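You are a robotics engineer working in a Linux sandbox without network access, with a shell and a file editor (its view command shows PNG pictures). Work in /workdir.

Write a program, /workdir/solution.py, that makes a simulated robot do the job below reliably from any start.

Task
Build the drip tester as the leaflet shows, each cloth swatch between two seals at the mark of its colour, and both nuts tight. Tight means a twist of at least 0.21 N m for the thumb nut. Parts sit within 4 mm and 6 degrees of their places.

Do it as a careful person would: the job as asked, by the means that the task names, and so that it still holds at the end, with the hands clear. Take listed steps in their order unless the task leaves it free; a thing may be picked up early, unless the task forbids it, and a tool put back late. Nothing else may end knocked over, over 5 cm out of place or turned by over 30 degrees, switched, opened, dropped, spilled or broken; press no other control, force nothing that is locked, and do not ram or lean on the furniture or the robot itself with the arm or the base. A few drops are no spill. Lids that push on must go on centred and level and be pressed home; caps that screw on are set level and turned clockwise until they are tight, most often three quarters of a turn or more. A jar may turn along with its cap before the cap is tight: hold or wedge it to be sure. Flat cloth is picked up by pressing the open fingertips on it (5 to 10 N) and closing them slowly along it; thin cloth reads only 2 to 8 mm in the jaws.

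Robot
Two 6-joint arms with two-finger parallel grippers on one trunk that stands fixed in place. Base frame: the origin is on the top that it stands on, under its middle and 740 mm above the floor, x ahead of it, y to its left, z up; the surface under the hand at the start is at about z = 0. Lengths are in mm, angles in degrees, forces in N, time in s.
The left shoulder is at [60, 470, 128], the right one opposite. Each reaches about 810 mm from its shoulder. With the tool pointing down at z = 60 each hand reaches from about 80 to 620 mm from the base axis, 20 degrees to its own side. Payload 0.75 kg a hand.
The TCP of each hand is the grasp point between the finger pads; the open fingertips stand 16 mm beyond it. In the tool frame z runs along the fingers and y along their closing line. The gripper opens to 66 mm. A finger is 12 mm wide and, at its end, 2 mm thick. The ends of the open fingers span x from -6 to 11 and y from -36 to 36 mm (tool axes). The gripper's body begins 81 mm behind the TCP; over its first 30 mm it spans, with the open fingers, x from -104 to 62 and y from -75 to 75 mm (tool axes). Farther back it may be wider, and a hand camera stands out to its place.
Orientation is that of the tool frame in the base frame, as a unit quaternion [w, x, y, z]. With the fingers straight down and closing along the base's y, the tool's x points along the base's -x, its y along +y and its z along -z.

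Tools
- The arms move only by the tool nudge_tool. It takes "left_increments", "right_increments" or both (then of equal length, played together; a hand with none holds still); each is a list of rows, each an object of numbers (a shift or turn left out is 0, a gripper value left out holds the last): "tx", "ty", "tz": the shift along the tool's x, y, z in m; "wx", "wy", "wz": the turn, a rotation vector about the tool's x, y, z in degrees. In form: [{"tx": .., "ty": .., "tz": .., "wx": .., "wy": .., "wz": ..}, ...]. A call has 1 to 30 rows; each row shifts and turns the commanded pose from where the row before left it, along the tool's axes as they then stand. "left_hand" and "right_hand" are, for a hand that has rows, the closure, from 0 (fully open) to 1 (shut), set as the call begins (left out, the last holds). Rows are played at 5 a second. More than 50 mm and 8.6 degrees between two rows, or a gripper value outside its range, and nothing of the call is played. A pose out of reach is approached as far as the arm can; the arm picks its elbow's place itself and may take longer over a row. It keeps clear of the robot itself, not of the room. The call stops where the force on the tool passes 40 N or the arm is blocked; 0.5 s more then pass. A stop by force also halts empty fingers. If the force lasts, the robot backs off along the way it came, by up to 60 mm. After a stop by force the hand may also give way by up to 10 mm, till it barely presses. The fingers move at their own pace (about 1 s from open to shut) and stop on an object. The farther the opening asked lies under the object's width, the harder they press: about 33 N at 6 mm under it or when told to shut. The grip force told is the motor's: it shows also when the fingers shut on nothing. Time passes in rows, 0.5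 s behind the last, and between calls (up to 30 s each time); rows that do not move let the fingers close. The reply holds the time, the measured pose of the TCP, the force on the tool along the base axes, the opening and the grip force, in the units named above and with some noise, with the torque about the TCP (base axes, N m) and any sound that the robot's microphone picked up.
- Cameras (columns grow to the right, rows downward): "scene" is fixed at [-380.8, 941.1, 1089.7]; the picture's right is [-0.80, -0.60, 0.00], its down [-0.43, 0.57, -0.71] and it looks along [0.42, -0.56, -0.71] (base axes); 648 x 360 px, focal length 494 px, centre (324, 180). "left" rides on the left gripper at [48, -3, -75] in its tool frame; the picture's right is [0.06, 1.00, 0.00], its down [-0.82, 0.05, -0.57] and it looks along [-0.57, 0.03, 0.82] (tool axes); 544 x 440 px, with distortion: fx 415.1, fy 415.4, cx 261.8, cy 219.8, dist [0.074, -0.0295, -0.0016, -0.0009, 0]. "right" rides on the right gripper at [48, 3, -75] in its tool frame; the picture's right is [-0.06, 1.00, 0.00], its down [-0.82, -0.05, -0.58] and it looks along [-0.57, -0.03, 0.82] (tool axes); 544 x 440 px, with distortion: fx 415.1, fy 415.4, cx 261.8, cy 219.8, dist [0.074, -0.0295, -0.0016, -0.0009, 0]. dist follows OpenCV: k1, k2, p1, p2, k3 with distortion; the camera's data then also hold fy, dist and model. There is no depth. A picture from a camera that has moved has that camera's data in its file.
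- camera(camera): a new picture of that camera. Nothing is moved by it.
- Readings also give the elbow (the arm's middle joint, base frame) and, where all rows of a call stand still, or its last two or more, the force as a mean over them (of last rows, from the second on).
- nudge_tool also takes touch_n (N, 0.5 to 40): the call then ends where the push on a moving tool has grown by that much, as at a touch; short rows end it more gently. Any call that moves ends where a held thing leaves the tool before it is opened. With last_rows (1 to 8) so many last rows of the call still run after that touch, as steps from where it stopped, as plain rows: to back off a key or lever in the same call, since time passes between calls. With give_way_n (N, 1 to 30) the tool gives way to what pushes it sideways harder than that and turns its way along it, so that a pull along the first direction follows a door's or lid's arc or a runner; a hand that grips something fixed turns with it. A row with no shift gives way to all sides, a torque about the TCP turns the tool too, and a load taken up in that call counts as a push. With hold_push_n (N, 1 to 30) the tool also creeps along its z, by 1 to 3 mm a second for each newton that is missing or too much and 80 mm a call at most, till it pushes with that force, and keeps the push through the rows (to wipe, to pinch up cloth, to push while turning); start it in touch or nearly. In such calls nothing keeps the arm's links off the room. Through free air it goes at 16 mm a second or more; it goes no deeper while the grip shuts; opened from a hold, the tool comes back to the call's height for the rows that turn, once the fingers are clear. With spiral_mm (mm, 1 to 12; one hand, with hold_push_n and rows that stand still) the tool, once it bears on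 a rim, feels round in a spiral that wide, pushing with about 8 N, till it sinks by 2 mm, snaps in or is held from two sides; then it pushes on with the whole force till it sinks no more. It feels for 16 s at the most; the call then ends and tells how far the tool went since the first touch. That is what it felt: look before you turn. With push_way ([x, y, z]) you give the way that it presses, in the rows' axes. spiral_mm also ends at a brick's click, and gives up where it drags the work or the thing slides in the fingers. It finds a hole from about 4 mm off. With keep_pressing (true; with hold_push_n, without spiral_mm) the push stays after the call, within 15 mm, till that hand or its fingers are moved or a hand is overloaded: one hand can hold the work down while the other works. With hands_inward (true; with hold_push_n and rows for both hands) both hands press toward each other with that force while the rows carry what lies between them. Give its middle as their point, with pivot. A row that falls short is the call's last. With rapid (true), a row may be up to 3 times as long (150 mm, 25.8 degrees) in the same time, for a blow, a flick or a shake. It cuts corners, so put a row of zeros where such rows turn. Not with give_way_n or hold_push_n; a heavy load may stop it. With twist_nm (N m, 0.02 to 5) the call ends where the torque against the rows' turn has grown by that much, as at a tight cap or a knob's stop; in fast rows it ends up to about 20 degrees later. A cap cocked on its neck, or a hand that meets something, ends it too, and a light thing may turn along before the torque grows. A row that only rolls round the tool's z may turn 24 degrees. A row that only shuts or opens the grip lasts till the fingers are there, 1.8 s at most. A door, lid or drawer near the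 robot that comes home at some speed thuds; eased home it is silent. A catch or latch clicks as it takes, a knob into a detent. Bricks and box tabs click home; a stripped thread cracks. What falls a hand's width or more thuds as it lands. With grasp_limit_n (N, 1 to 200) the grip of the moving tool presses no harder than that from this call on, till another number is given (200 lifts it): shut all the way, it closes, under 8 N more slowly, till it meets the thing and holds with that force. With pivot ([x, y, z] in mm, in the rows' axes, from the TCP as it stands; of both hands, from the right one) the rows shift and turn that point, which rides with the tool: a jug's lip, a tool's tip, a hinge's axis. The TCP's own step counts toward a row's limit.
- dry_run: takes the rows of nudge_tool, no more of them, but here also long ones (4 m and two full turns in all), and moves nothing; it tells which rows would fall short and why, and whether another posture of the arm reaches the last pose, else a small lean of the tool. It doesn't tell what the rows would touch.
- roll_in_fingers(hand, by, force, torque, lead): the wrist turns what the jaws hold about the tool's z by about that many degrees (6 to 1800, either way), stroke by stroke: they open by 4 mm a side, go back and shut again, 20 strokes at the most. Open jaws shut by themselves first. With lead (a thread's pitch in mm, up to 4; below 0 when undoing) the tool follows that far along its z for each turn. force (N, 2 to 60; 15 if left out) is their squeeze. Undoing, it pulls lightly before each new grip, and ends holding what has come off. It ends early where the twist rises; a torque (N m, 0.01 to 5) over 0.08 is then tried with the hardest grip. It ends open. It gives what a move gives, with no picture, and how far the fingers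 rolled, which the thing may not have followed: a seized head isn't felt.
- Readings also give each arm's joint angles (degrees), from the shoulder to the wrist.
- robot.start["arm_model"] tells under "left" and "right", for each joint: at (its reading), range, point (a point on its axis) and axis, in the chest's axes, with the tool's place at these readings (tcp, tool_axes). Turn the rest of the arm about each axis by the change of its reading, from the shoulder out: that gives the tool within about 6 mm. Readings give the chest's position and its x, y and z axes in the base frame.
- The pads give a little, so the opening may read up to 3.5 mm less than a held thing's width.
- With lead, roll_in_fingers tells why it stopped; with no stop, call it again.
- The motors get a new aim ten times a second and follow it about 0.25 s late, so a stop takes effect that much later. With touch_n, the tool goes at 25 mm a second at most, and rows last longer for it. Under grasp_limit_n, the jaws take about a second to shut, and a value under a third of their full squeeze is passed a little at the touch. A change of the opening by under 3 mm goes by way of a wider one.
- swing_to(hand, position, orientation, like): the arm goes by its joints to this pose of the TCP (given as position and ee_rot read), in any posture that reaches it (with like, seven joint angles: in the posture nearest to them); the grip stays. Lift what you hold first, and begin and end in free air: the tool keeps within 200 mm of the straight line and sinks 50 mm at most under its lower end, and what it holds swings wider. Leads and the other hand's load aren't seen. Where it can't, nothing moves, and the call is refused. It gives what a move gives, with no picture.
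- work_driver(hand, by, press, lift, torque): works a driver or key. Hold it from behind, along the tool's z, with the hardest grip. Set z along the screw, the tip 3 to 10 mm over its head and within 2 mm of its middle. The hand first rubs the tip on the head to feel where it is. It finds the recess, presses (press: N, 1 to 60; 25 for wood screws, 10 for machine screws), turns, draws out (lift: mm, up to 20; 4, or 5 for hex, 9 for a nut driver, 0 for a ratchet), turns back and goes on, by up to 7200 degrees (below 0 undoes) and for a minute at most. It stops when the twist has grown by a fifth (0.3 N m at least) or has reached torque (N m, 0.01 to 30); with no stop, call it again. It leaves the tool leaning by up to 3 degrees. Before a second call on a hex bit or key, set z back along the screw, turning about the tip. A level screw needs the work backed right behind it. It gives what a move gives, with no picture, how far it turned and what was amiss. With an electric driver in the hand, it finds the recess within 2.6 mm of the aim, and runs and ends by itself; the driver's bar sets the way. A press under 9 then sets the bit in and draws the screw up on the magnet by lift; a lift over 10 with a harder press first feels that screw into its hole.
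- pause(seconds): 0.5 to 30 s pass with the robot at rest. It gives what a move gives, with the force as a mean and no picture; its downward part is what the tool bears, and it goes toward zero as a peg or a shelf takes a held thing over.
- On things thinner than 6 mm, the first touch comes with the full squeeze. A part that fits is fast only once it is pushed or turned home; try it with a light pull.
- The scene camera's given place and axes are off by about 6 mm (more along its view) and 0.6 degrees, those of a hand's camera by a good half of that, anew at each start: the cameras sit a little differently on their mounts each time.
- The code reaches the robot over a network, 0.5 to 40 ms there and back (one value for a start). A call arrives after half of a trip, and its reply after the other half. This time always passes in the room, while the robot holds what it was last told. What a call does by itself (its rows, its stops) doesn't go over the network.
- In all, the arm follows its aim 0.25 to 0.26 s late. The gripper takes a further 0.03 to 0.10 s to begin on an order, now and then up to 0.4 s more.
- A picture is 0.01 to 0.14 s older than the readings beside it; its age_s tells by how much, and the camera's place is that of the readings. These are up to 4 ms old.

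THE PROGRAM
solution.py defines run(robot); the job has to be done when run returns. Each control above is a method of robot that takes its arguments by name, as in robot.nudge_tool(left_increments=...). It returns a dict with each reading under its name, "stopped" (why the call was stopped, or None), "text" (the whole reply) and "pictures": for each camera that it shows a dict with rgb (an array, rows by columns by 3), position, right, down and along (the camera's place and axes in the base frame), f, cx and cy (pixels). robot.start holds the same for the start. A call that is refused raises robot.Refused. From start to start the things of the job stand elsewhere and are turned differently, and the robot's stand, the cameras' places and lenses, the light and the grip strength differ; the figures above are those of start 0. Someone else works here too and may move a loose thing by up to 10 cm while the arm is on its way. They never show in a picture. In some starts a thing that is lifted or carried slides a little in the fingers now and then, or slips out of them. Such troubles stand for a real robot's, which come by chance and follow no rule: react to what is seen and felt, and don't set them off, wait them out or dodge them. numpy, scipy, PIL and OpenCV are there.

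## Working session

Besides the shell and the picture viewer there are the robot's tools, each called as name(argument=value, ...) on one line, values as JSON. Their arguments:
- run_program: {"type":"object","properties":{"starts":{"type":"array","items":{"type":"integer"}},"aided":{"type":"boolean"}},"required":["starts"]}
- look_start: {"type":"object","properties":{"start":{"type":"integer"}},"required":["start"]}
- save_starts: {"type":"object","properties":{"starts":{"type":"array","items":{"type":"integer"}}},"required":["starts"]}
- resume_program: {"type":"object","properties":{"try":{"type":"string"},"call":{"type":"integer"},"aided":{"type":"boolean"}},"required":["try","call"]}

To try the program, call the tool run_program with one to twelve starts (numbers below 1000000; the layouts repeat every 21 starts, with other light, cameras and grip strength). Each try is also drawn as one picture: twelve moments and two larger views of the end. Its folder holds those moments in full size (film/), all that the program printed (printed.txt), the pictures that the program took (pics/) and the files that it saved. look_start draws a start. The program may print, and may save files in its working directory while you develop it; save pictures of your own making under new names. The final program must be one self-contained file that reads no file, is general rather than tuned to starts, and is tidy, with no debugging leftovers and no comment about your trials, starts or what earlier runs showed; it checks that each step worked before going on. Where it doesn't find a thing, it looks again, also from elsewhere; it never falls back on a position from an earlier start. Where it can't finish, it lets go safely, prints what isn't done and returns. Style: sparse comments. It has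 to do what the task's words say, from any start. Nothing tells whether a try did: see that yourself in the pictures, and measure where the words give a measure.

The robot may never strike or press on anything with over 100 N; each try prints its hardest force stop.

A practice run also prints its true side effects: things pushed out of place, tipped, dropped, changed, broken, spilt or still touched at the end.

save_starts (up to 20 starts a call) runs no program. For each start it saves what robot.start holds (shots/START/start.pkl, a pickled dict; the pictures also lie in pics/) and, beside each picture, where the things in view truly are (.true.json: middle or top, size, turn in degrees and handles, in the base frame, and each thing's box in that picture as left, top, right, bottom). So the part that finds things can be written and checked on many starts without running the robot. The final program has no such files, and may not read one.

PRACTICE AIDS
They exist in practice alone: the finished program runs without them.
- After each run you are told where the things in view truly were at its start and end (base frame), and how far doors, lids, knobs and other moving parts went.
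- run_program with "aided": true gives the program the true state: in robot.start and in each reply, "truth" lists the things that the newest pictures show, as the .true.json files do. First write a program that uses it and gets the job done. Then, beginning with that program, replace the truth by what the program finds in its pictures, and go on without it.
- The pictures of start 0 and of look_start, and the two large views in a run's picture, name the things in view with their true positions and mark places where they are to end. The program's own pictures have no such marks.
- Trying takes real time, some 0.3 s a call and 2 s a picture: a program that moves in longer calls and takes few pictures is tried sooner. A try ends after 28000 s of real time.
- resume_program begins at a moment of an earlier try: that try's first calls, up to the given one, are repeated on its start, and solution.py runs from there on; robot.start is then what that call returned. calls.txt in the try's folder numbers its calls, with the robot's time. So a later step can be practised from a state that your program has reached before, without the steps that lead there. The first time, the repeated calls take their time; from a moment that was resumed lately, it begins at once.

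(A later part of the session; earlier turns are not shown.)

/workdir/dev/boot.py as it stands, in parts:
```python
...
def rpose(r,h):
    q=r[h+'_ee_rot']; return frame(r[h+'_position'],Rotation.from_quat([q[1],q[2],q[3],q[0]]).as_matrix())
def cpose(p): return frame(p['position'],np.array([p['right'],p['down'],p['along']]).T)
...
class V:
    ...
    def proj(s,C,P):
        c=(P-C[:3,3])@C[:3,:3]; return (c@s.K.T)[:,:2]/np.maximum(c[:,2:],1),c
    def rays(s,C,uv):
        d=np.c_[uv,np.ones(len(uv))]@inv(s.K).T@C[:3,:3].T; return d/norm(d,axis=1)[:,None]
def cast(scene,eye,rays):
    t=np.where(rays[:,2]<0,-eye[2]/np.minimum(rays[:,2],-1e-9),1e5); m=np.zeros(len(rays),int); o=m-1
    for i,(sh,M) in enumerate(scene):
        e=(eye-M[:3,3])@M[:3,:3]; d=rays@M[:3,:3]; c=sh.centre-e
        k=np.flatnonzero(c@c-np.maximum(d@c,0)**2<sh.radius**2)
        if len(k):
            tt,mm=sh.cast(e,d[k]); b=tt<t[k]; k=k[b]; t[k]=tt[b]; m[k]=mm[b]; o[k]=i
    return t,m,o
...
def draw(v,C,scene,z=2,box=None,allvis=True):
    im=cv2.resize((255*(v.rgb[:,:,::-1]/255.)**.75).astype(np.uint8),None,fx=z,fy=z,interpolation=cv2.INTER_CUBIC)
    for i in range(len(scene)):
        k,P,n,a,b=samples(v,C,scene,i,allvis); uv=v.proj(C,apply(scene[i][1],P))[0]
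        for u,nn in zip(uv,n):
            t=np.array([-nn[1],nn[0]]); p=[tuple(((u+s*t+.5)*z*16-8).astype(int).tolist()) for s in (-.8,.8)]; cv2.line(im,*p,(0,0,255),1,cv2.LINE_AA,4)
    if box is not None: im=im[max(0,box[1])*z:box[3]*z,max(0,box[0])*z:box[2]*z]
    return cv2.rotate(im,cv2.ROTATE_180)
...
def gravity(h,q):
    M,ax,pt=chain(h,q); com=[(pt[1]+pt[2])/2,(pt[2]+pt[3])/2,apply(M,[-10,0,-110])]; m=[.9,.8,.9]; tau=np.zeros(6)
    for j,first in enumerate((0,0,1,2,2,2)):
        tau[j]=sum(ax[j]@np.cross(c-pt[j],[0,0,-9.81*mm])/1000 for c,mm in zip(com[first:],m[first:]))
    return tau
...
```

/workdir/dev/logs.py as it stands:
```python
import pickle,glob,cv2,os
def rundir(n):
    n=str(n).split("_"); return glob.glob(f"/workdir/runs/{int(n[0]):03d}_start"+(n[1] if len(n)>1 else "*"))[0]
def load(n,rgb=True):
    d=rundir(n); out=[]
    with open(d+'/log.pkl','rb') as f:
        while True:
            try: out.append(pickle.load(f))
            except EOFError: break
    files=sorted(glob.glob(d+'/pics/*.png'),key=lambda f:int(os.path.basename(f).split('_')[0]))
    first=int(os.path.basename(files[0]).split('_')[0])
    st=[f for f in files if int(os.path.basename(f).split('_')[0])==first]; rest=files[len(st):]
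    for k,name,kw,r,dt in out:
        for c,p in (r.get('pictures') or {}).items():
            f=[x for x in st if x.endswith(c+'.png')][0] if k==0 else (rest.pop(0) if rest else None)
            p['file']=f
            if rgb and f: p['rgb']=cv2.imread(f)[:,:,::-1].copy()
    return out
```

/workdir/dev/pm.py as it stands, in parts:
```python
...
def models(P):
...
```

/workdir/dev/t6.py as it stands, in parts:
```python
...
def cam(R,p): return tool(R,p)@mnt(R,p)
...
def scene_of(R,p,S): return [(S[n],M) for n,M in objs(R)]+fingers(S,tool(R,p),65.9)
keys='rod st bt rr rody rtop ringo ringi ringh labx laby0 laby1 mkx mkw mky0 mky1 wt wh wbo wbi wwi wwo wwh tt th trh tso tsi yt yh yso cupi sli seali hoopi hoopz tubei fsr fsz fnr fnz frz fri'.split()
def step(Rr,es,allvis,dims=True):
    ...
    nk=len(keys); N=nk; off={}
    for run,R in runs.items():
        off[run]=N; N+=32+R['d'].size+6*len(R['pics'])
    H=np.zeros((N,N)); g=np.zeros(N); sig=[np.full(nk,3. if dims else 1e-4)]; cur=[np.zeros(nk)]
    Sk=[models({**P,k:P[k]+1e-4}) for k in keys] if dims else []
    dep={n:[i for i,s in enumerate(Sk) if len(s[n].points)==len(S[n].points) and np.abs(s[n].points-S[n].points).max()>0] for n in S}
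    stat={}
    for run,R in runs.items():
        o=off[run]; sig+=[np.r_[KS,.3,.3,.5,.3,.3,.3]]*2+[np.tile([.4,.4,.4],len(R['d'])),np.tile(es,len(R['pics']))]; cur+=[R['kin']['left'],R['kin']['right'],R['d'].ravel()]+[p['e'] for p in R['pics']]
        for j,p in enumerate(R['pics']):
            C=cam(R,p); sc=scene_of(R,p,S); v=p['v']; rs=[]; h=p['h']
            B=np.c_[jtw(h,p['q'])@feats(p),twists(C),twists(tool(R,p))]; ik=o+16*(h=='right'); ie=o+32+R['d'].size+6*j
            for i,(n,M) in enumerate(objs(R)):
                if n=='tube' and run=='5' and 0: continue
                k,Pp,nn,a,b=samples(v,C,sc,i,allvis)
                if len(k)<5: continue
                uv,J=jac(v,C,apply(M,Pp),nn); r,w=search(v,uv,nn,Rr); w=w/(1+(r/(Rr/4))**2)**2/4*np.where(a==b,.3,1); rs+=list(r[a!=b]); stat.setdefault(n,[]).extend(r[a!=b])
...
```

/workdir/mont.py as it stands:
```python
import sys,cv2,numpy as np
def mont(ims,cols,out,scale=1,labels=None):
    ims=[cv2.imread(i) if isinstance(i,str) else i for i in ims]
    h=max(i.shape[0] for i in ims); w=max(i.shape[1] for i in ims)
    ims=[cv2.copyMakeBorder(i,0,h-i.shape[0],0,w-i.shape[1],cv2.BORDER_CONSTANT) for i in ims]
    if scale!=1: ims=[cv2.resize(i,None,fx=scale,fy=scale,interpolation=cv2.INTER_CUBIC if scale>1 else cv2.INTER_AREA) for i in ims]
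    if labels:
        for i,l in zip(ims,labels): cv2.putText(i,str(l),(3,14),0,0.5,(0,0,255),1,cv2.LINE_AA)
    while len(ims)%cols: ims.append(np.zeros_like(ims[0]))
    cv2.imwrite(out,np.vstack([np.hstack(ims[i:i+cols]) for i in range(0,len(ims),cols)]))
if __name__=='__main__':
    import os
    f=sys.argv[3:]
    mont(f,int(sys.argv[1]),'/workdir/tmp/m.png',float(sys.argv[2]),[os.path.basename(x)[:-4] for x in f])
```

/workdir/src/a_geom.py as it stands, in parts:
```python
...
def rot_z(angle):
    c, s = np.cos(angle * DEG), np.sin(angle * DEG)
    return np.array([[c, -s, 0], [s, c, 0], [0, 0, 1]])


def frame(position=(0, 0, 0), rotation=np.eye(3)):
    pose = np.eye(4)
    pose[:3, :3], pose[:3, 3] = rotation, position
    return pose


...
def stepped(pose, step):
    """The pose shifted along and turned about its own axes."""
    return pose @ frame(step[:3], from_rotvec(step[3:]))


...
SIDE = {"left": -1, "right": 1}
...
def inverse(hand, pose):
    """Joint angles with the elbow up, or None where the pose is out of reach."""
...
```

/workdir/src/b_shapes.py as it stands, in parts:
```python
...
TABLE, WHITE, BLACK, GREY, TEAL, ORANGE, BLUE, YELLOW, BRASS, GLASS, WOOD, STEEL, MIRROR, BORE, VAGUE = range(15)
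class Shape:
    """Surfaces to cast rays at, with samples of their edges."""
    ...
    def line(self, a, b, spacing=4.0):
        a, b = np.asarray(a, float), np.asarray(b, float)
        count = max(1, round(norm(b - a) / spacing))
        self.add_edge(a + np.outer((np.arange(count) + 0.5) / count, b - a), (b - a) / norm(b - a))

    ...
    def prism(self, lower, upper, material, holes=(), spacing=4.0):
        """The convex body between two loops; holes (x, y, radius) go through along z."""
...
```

View /workdir/tmp/m.png

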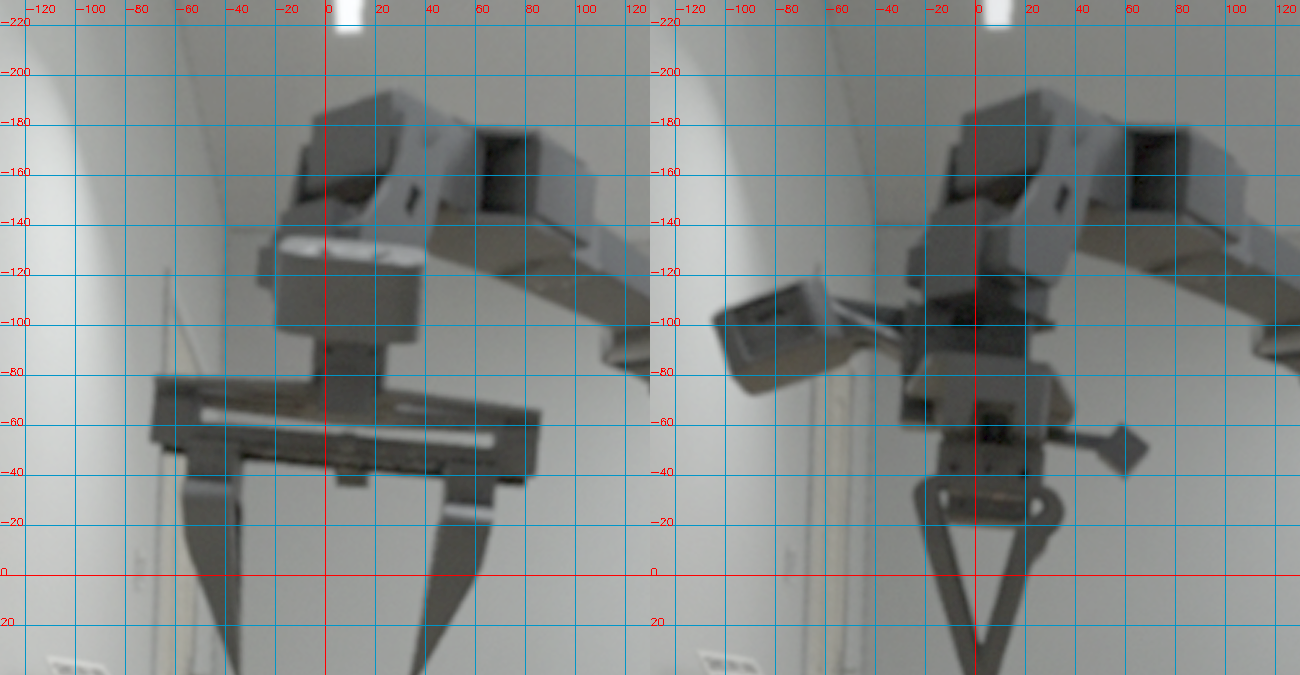

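```bash
cd /workdir
cat > dev/t10.py <<'E'
from boot import *
rows=[]
for run in ('5','6_7','6_18'):
  for hi,h in enumerate(SIDE):
    L=load(run,False); cmd=rpose(L[0][3],h); ql=inverse(h,cmd); first=True
    for k,n,kw,r,dt in L:
        if n=='nudge_tool' and h+'_increments' in kw:
            for row in kw[h+'_increments']: cmd=stepped(cmd,np.array([row.get(a,0)*1000 for a in('tx','ty','tz')]+[row.get(a,0) for a in('wx','wy','wz')]))
            q=inverse(h,rpose(r,h)); qc=inverse(h,cmd)
            if q is None or qc is None: continue
            if np.abs(qc-q).max()>4: print(run,h,k,'lost'); break
            if np.abs(q-ql).max()>3: rows.append((run+h,q,qc-q,q-ql,gravity(h,q)))
            ql=q
ids=sorted({r[0] for r in rows})
for j in range(6):
    R=[r for r in rows if abs(r[3][j])>1.5]
    A=np.array([[r[4][j],np.sign(r[3][j]),np.sign(r[3][j])*abs(r[4][j])]+[r[0]==i for i in ids] for r in R],float); b=np.array([r[2][j] for r in R])
    x=np.linalg.lstsq(A,b,rcond=1e-6)[0]; print(j,len(R),x,(A@x-b).std().round(2),'tau',A[:,0].min().round(1),A[:,0].max().round(1))
    print('   d per arm',[round(float(np.mean([(bb-a[0]*x[0]-a[3:]@x[3:])*a[1] for a,bb in zip(A,b) if a[3+i]])),2) for i in range(len(ids))])
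E
cd dev; python t10.py
cat > t11.py <<'E'
from t6 import *
import t6
P,runs=pickle.load(open('/workdir/tmp/ba1.pkl','rb')); S=models(P)
g=np.array(list(itertools.product(np.arange(8,540,4),np.arange(8,436,4)))); st={}
names='TABLE WHITE BLACK GREY TEAL ORANGE BLUE YELLOW BRASS GLASS WOOD STEEL MIRROR BORE VAGUE'.split()
for run,R in runs.items():
    tabs=[]
    for p in R['pics'][::2]:
        C=cam(R,p); sc=scene_of(R,p,S); v=p['v']; rays=v.rays(C,g); t,m,o=cast(sc,C[:3,3],rays); W=C[:3,3]+rays*t[:,None]
        M=m.reshape(133,-1).astype(np.uint8); ok=(cv2.erode(M,np.ones((3,3)))==cv2.dilate(M,np.ones((3,3)))).ravel()
        c=v.im[g[:,1],g[:,0]]; tb=ok&(m==0)&(W[:,0]<480)&(W[:,0]>120)&(abs(W[:,1])<600)
        if tb.sum()<500: continue
        tab=np.median(c[tb],0); tabs.append((p['h'][0],*tab.round().astype(int).tolist())); n=np.log(c/tab*200+10); f=np.c_[n[:,0]-n[:,1],n[:,2]-n[:,1],n.mean(1)-np.log(210)]
        for k in range(15):
            s=tb if k==0 else (m==k)&(ok|(k in(STEEL,BORE)))&(o<len(sc)-2)
            st.setdefault(names[k],[]).append(f[s])
        st.setdefault('FINGER',[]).append(f[ok&(o>=len(sc)-2)])
    print(run,tabs[::3])
for k,a in st.items():
    a=np.vstack(a)
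    if len(a): print(k,len(a),*np.percentile(a,[3,20,50,80,97],axis=0).T)
import glob
for s in range(40):
    d=pickle.load(open(f'/workdir/shots/{s}/start.pkl','rb'))
    print(s,[np.median(d['pictures'][h]['rgb'][330:].reshape(-1,3),0).astype(int).tolist() for h in SIDE],end=' ')
E
python t11.py
```

```text
0 103 [ 0.    0.16  0.   -0.09 -0.03 -0.13 -0.05 -0.13 -0.22] 0.19 tau 0.0 0.0
   d per arm [0.12, 0.2, 0.12, 0.14, 0.25, 0.14]
1 137 [-0.2   0.62 -0.01  0.55  0.74  0.32  0.67  0.72  0.64] 0.36 tau -0.2 9.5
   d per arm [0.75, 0.66, 0.65, 0.39, 0.56, 0.51]
2 144 [-0.76  0.21  0.05  2.8   2.64  3.18  3.24  2.8   3.06] 0.62 tau 2.7 4.2
   d per arm [0.62, 0.64, 0.47, 0.17, 0.39, 0.04]
3 83 [ 0.17 -0.    1.1   0.6   0.21  0.76  0.29  0.51  0.81] 0.2 tau -0.4 0.3
   d per arm [0.25, 0.14, 0.17, 0.11, 0.11, 0.05]
4 146 [ 0.04  0.04  0.8  -0.15  0.14 -0.3  -0.34 -0.11 -0.37] 0.41 tau -0.4 0.4
   d per arm [0.39, 0.29, 0.2, -0.01, 0.18, -0.13]
5 109 [30.15  0.33 -2.86 -0.18 -0.06 -0.03 -0.12 -0.13 -0.05] 0.22 tau -0.0 0.0
   d per arm [0.45, 0.37, 0.27, 0.31, 0.28, 0.39]
5 [('l', 121, 111, 88), ('l', 156, 146, 123), ('r', 166, 147, 120), ('r', 159, 142, 117), ('r', 173, 152, 126)]
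6_7 [('l', 182, 168, 138), ('l', 199, 182, 149), ('l', 208, 191, 156), ('l', 197, 181, 147), ('l', 198, 182, 147), ('l', 192, 176, 143), ('r', 217, 195, 157), ('r', 202, 183, 147), ('r', 215, 193, 155)]
6_18 [('l', 171, 159, 133), ('l', 194, 181, 153), ('l', 185, 172, 145), ('l', 181, 168, 142), ('r', 187, 172, 147), ('r', 170, 156, 132), ('r', 176, 162, 136), ('r', 190, 174, 148), ('r', 183, 168, 142), ('r', 199, 183, 155)]
TABLE 305871 [-0.02 -0.01 -0.    0.01  0.03] [-0.04 -0.01 -0.    0.01  0.03] [-0.52 -0.16 -0.    0.07  0.15]
WHITE 37898 [-0.1  -0.08 -0.08 -0.07 -0.03] [0.05 0.13 0.15 0.17 0.2 ] [-0.28 -0.05  0.2   0.32  0.41]
BLACK 1663 [-0.13 -0.1  -0.08 -0.06 -0.02] [0.07 0.16 0.18 0.22 0.25] [-1.93 -1.46 -1.28 -1.07 -0.82]
GREY 114955 [-0.13 -0.13 -0.12 -0.11 -0.1 ] [0.19 0.21 0.22 0.23 0.24] [-1.15 -0.84 -0.61 -0.48 -0.3 ]
TEAL 27546 [-1.37 -1.08 -0.96 -0.84 -0.57] [0.14 0.18 0.19 0.2  0.21] [-1.52 -1.05 -0.69 -0.51 -0.36]
ORANGE 5466 [0.48 0.58 0.65 0.72 0.84] [-0.65 -0.43 -0.34 -0.25 -0.09] [-0.81 -0.47 -0.35 -0.26 -0.13]
BLUE 2362 [-0.41 -0.34 -0.31 -0.26 -0.22] [0.9  1.01 1.1  1.15 1.2 ] [-0.87 -0.72 -0.52 -0.44 -0.3 ]
YELLOW 1420 [0.08 0.17 0.19 0.23 0.26] [-2.62 -2.38 -1.92 -1.16 -0.5 ] [-1.48 -1.23 -0.99 -0.71  0.02]
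GLASS 1264 [-0.29 -0.28 -0.26 -0.21 -0.12] [0.12 0.17 0.19 0.21 0.29] [-0.59 -0.48 -0.38 -0.31 -0.13]
STEEL 1946 [-0.1  -0.09 -0.08 -0.06 -0.03] [0.06 0.13 0.16 0.18 0.2 ] [-0.66 -0.45 -0.25  0.05  0.47]
MIRROR 2486 [-0.12 -0.06 -0.02 -0.    0.01] [-0.03 -0.01  0.04  0.13  0.21] [-1.23 -0.7  -0.38 -0.22 -0.12]
BORE 96 [-0.1  -0.09 -0.08 -0.06 -0.03] [0.08 0.13 0.16 0.19 0.23] [-1.2  -0.84 -0.58 -0.26  0.43]
FINGER 193969 [-0.08 -0.05 -0.03 -0.01  0.03] [-0.01  0.04  0.07  0.1   0.14] [-2.09 -1.65 -1.46 -1.34 -0.96]
0 [[183, 183, 178], [191, 184, 171]] 1 [[184, 179, 167], [188, 181, 166]] 2 [[173, 164, 134], [196, 193, 183]] 3 [[180, 166, 147], [213, 193, 175]] 4 [[214, 212, 198], [186, 179, 167]] 5 [[207, 192, 174], [201, 181, 145]] 6 [[198, 187, 174], [164, 158, 144]] 7 [[184, 182, 171], [179, 173, 162]] 8 [[175, 170, 159], [170, 162, 150]] 9 [[147, 145, 142], [168, 159, 151]] 10 [[179, 186, 188], [199, 195, 163]] 11 [[222, 211, 193], [177, 159, 143]] 12 [[215, 214, 210], [220, 220, 212]] 13 [[183, 187, 183], [165, 157, 132]] 14 [[192, 174, 157], [183, 172, 158]] 15 [[184, 182, 169], [208, 201, 185]] 16 [[188, 177, 145], [176, 172, 164]] 17 [[203, 182, 166], [177, 162, 146]] 18 [[188, 188, 183], [162, 161, 157]] 19 [[213, 185, 153], [211, 200, 176]] 20 [[215, 192, 158], [178, 172, 154]] 21 [[176, 164, 144], [169, 166, 155]] 22 [[194, 181, 159], [175, 167, 147]] 23 [[181, 165, 136], [193, 181, 165]] 24 [[188, 187, 180], [233, 220, 205]] 25 [[185, 182, 174], [173, 172, 161]] 26 [[180, 171, 152], [178, 154, 118]] 27 [[207, 199, 192], [172, 169, 158]] 28 [[187, 184, 170], [185, 189, 180]] 29 [[196, 186, 173], [193, 191, 184]] 30 [[182, 178, 168], [169, 154, 135]] 31 [[205, 208, 204], [165, 150, 127]] 32 [[177, 175, 169], [162, 154, 129]] 33 [[202, 188, 165], [192, 174, 142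]] 34 [[215, 211, 200], [176, 162, 132]] 35 [[171, 159, 135], [174, 166, 152]] 36 [[200, 194, 177], [184, 172, 155]] 37 [[194, 179, 147], [157, 156, 147]] 38 [[157, 145, 133], [163, 159, 149]] 39 [[191, 187, 175], [157, 153, 139]] 
```

```bash
cd /workdir/dev; cat > t12.py <<'E'
from t6 import *
P,runs=pickle.load(open('/workdir/tmp/ba1.pkl','rb')); S=models(P)
R=runs['5']; X,Y=np.meshgrid(np.arange(780,0,-1.),np.arange(700,-700,-1.),indexing='ij'); W=np.c_[X.ravel(),Y.ravel(),0*X.ravel()]
out=np.zeros((*X.shape,3),np.uint8); best=np.zeros(X.shape)
for p in R['pics']:
    C=cam(R,p); uv,c=p['v'].proj(C,W); uv=uv.reshape(*X.shape,2).astype(np.float32); im=cv2.remap(p['v'].rgb,uv[...,0],uv[...,1],cv2.INTER_LINEAR)
    u,v=uv[...,0],uv[...,1]; ok=(c[:,2].reshape(X.shape)>30)&(u>0)&(u<543)&(v>0)&(v<439)&((v<120)|(abs(u-272)<110+(v-150)*.3))
    w=ok*(C[2,3]/norm(c,axis=1)).reshape(X.shape); m=w>best; out[m]=im[m]; best[m]=w[m]
out=out[:,:,::-1].copy()
for x in range(0,800,100): cv2.line(out,(0,780-x),(1400,780-x),(0,0,255)); cv2.putText(out,str(x),(0,778-x),0,.5,(0,0,255))
for y in range(-600,700,100): cv2.line(out,(700-y,0),(700-y,800),(0,0,255)); cv2.putText(out,str(y),(702-y,15),0,.5,(0,0,255))
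cv2.imwrite('/workdir/tmp/m.png',out)
E
python t12.py; cd ..; python -c "
from mont import *
mont(['shots/%d/pics/000_scene.png'%s for s in (9,7,18,3)],2,'tmp/p.png',1.2)"
```

```text
(no output)
```

View /workdir/tmp/m.png

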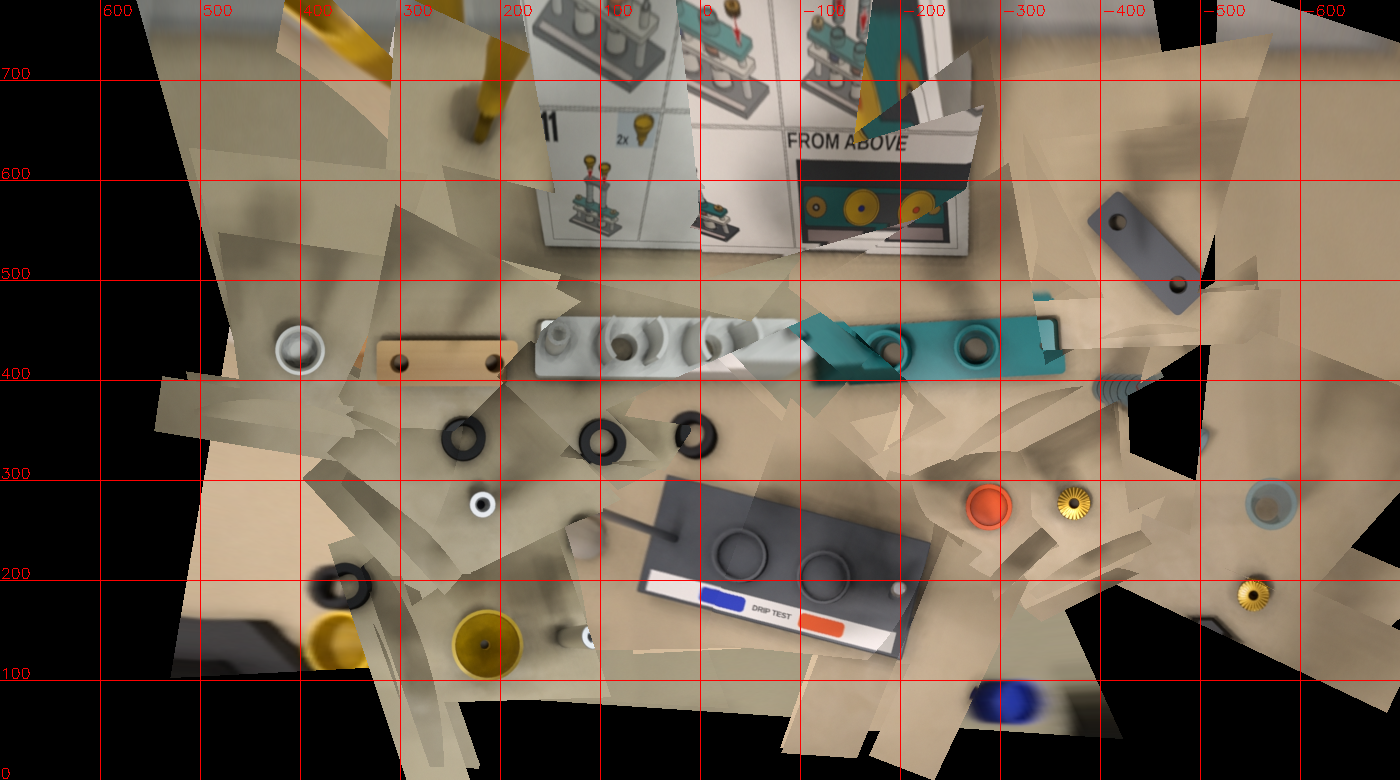

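View /workdir/tmp/p.png

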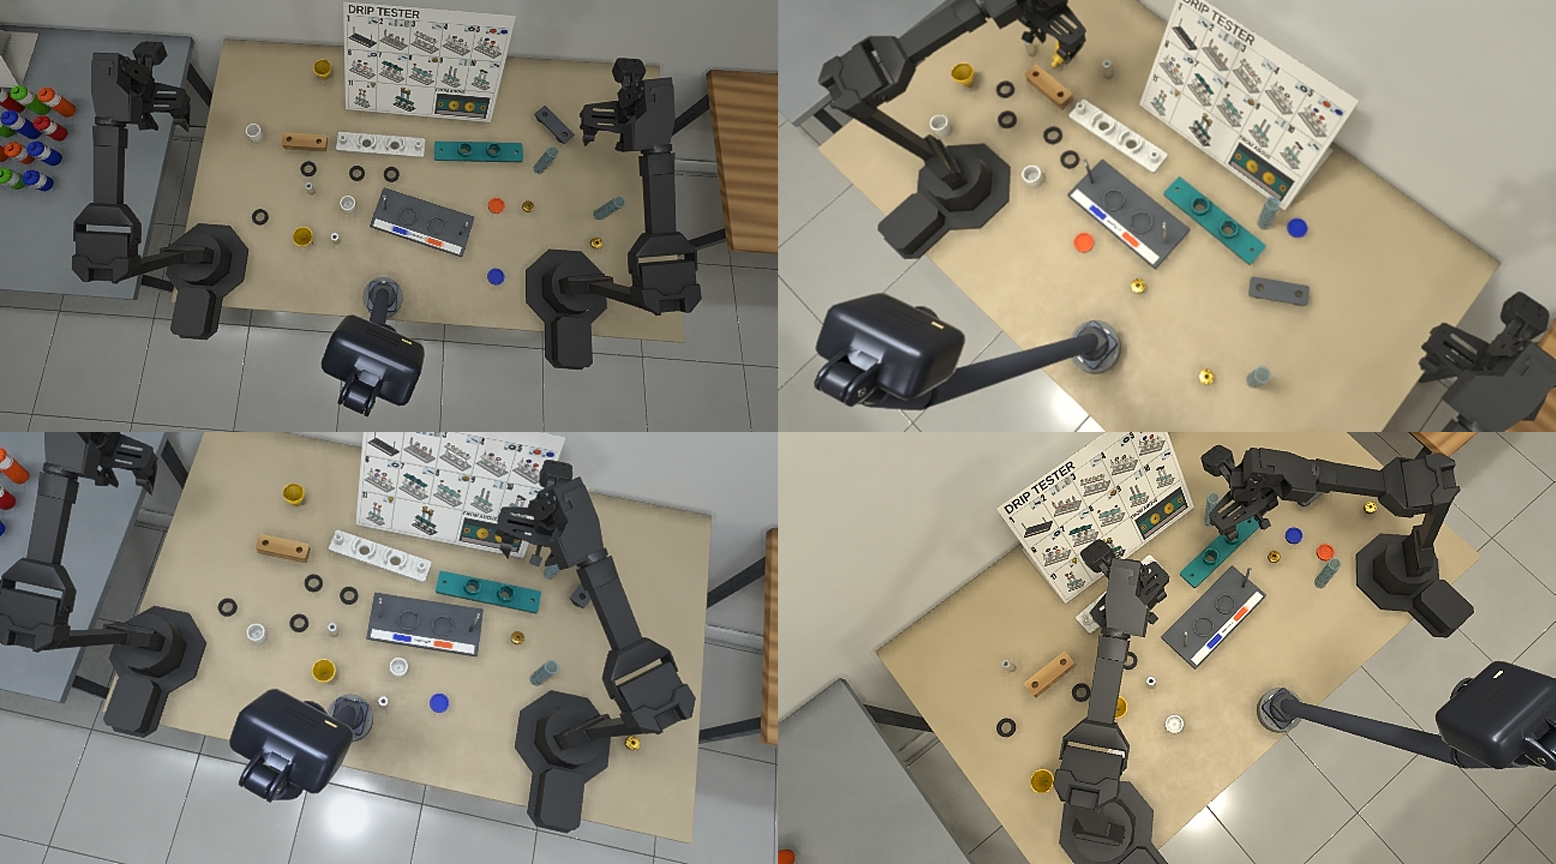

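```bash
cd /workdir/dev; cat > t13.py <<'E'
from t6 import *
import t6,pm_extra
P1,runs1=pickle.load(open('/workdir/tmp/ba1.pkl','rb'))
d=pickle.load(open('/workdir/shots/9/start.pkl','rb'))['pictures']['scene']; C=cpose(d)
def ray(u,v): return C[:3,:3]@[(u-d['cx'])/d['f'],(v-d['cy'])/d['f'],1]
for (u,v),(u0,v0) in (((344.5,3),(345,110)),((518,2),(492,122))):
    r=ray(u0/1.2,v0/1.2); f=C[:3,3]-r*C[2,3]/r[2]; r=ray(u/1.2,v/1.2); t=np.linspace(300,1500,3000); W=C[:3,3]+np.outer(t,r)-f; k=np.argmin(abs(norm(W,axis=1)-297)+1e3*(W[:,2]<50)); print(f,W[k])
t6.P.update(P1); t6.P.update(pm_extra.P); t6.runs.clear(); t6.runs['5']=R=runs1['5']
R['objs']+=[('nut',frame([276,-372,0])),('nut',frame([184,-550,0])),('block',frame([417,254,0],rot_z(90))),('leaflet',frame([530.5,-56,0],rot_z(-91.2)))]; R['d']=np.vstack([R['d'],np.zeros((4,3))])
m0=t6.models
def models2(P):
    S=m0(P); g=type('G',(),P); l=np.array([[-g.lw,0,0],[g.lw,0,0],[g.lw,g.lb,0],[-g.lw,g.lb,0]]); u=np.array([[-g.lw,g.ly,g.lz],[g.lw,g.ly,g.lz],[g.lw,g.ly+2,g.lz],[-g.lw,g.ly+2,g.lz]]); S['leaflet']=Shape().prism(l,u,WHITE,spacing=10); return S
t6.models=models2; t6.keys[:]='nr nz nh nb ni kl kw kh khx khr lw lb ly'.split()
t6.FREE=4
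es=np.array([.7,.7,.7,.2,.2,.2])
for Rr,av,dm in ((14,0,0),(12,0,1),(10,0,1),(8,0,1),(6,0,1),(5,1,1),(4,1,1),(3,1,1),(3,1,1)): stat=t6.step(Rr,es,av,dm)
P=t6.P; print({k:round(float(P[k]),1) for k in t6.keys}); print({n:round(float(np.median(np.abs(r))),2) for n,r in stat.items()}); print(R['d'][-4:])
sys.path.insert(0,'/workdir'); from mont import mont
S=models2(P); mont([draw(p['v'],cam(R,p),scene_of(R,p,S)) for p in R['pics'] if p['k'] in (53,71,73,77,79,97)],3,'/workdir/tmp/m.png',.55)
pickle.dump((P,runs1),open('/workdir/tmp/ba2.pkl','wb'))
E
echo "P=dict(lw=211,lb=150,ly=148,lz=257)" > pm_extra.py
sed -i "s/np.tile(\[.4,.4,.4\],len(R\['d'\]))/np.r_[np.tile([.4,.4,.4],len(R['d'])-FREE),np.full(3*FREE,10.)]/; s/^keys=/FREE=0\nkeys=/" t6.py; python t13.py
```

```text
[531.34 157.64   0.  ] [274.71  21.99 110.6 ]
[ 529.54 -268.17    0.  ] [232.5  -14.64 211.06]
14 [0.93 3.83]
12 [0.71 1.98]
10 [0.6  1.28]
8 [0.5  0.96]
6 [0.48 1.03]
5 [0.46 0.92]
4 [0.46 0.91]
3 [0.44 0.87]
3 [0.45 0.76]
{'nr': 14.8, 'nz': 2.1, 'nh': 15.3, 'nb': 10.0, 'ni': 4.8, 'kl': 142.3, 'kw': 40.0, 'kh': 26.0, 'khx': 47.9, 'khr': 8.5, 'lw': 210.1, 'lb': 149.8, 'ly': 140.0}
{'leaflet': 0.9, 'white': 0.39, 'teal': 0.35, 'seal': 0.56, 'block': 0.39, 'cup': 0.58, 'sleeve': 0.43, 'funnel': 1.18, 'base': 0.19, 'blue': 0.4, 'yoke': 0.38, 'orange': 0.44, 'nut': 0.6, 'tube': 0.81}
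[[ 0.11 -1.36  0.  ]
 [ 2.5  -3.89 -0.  ]
 [-0.45 -0.82  0.17]
 [ 0.33  1.75 -0.04]]
```

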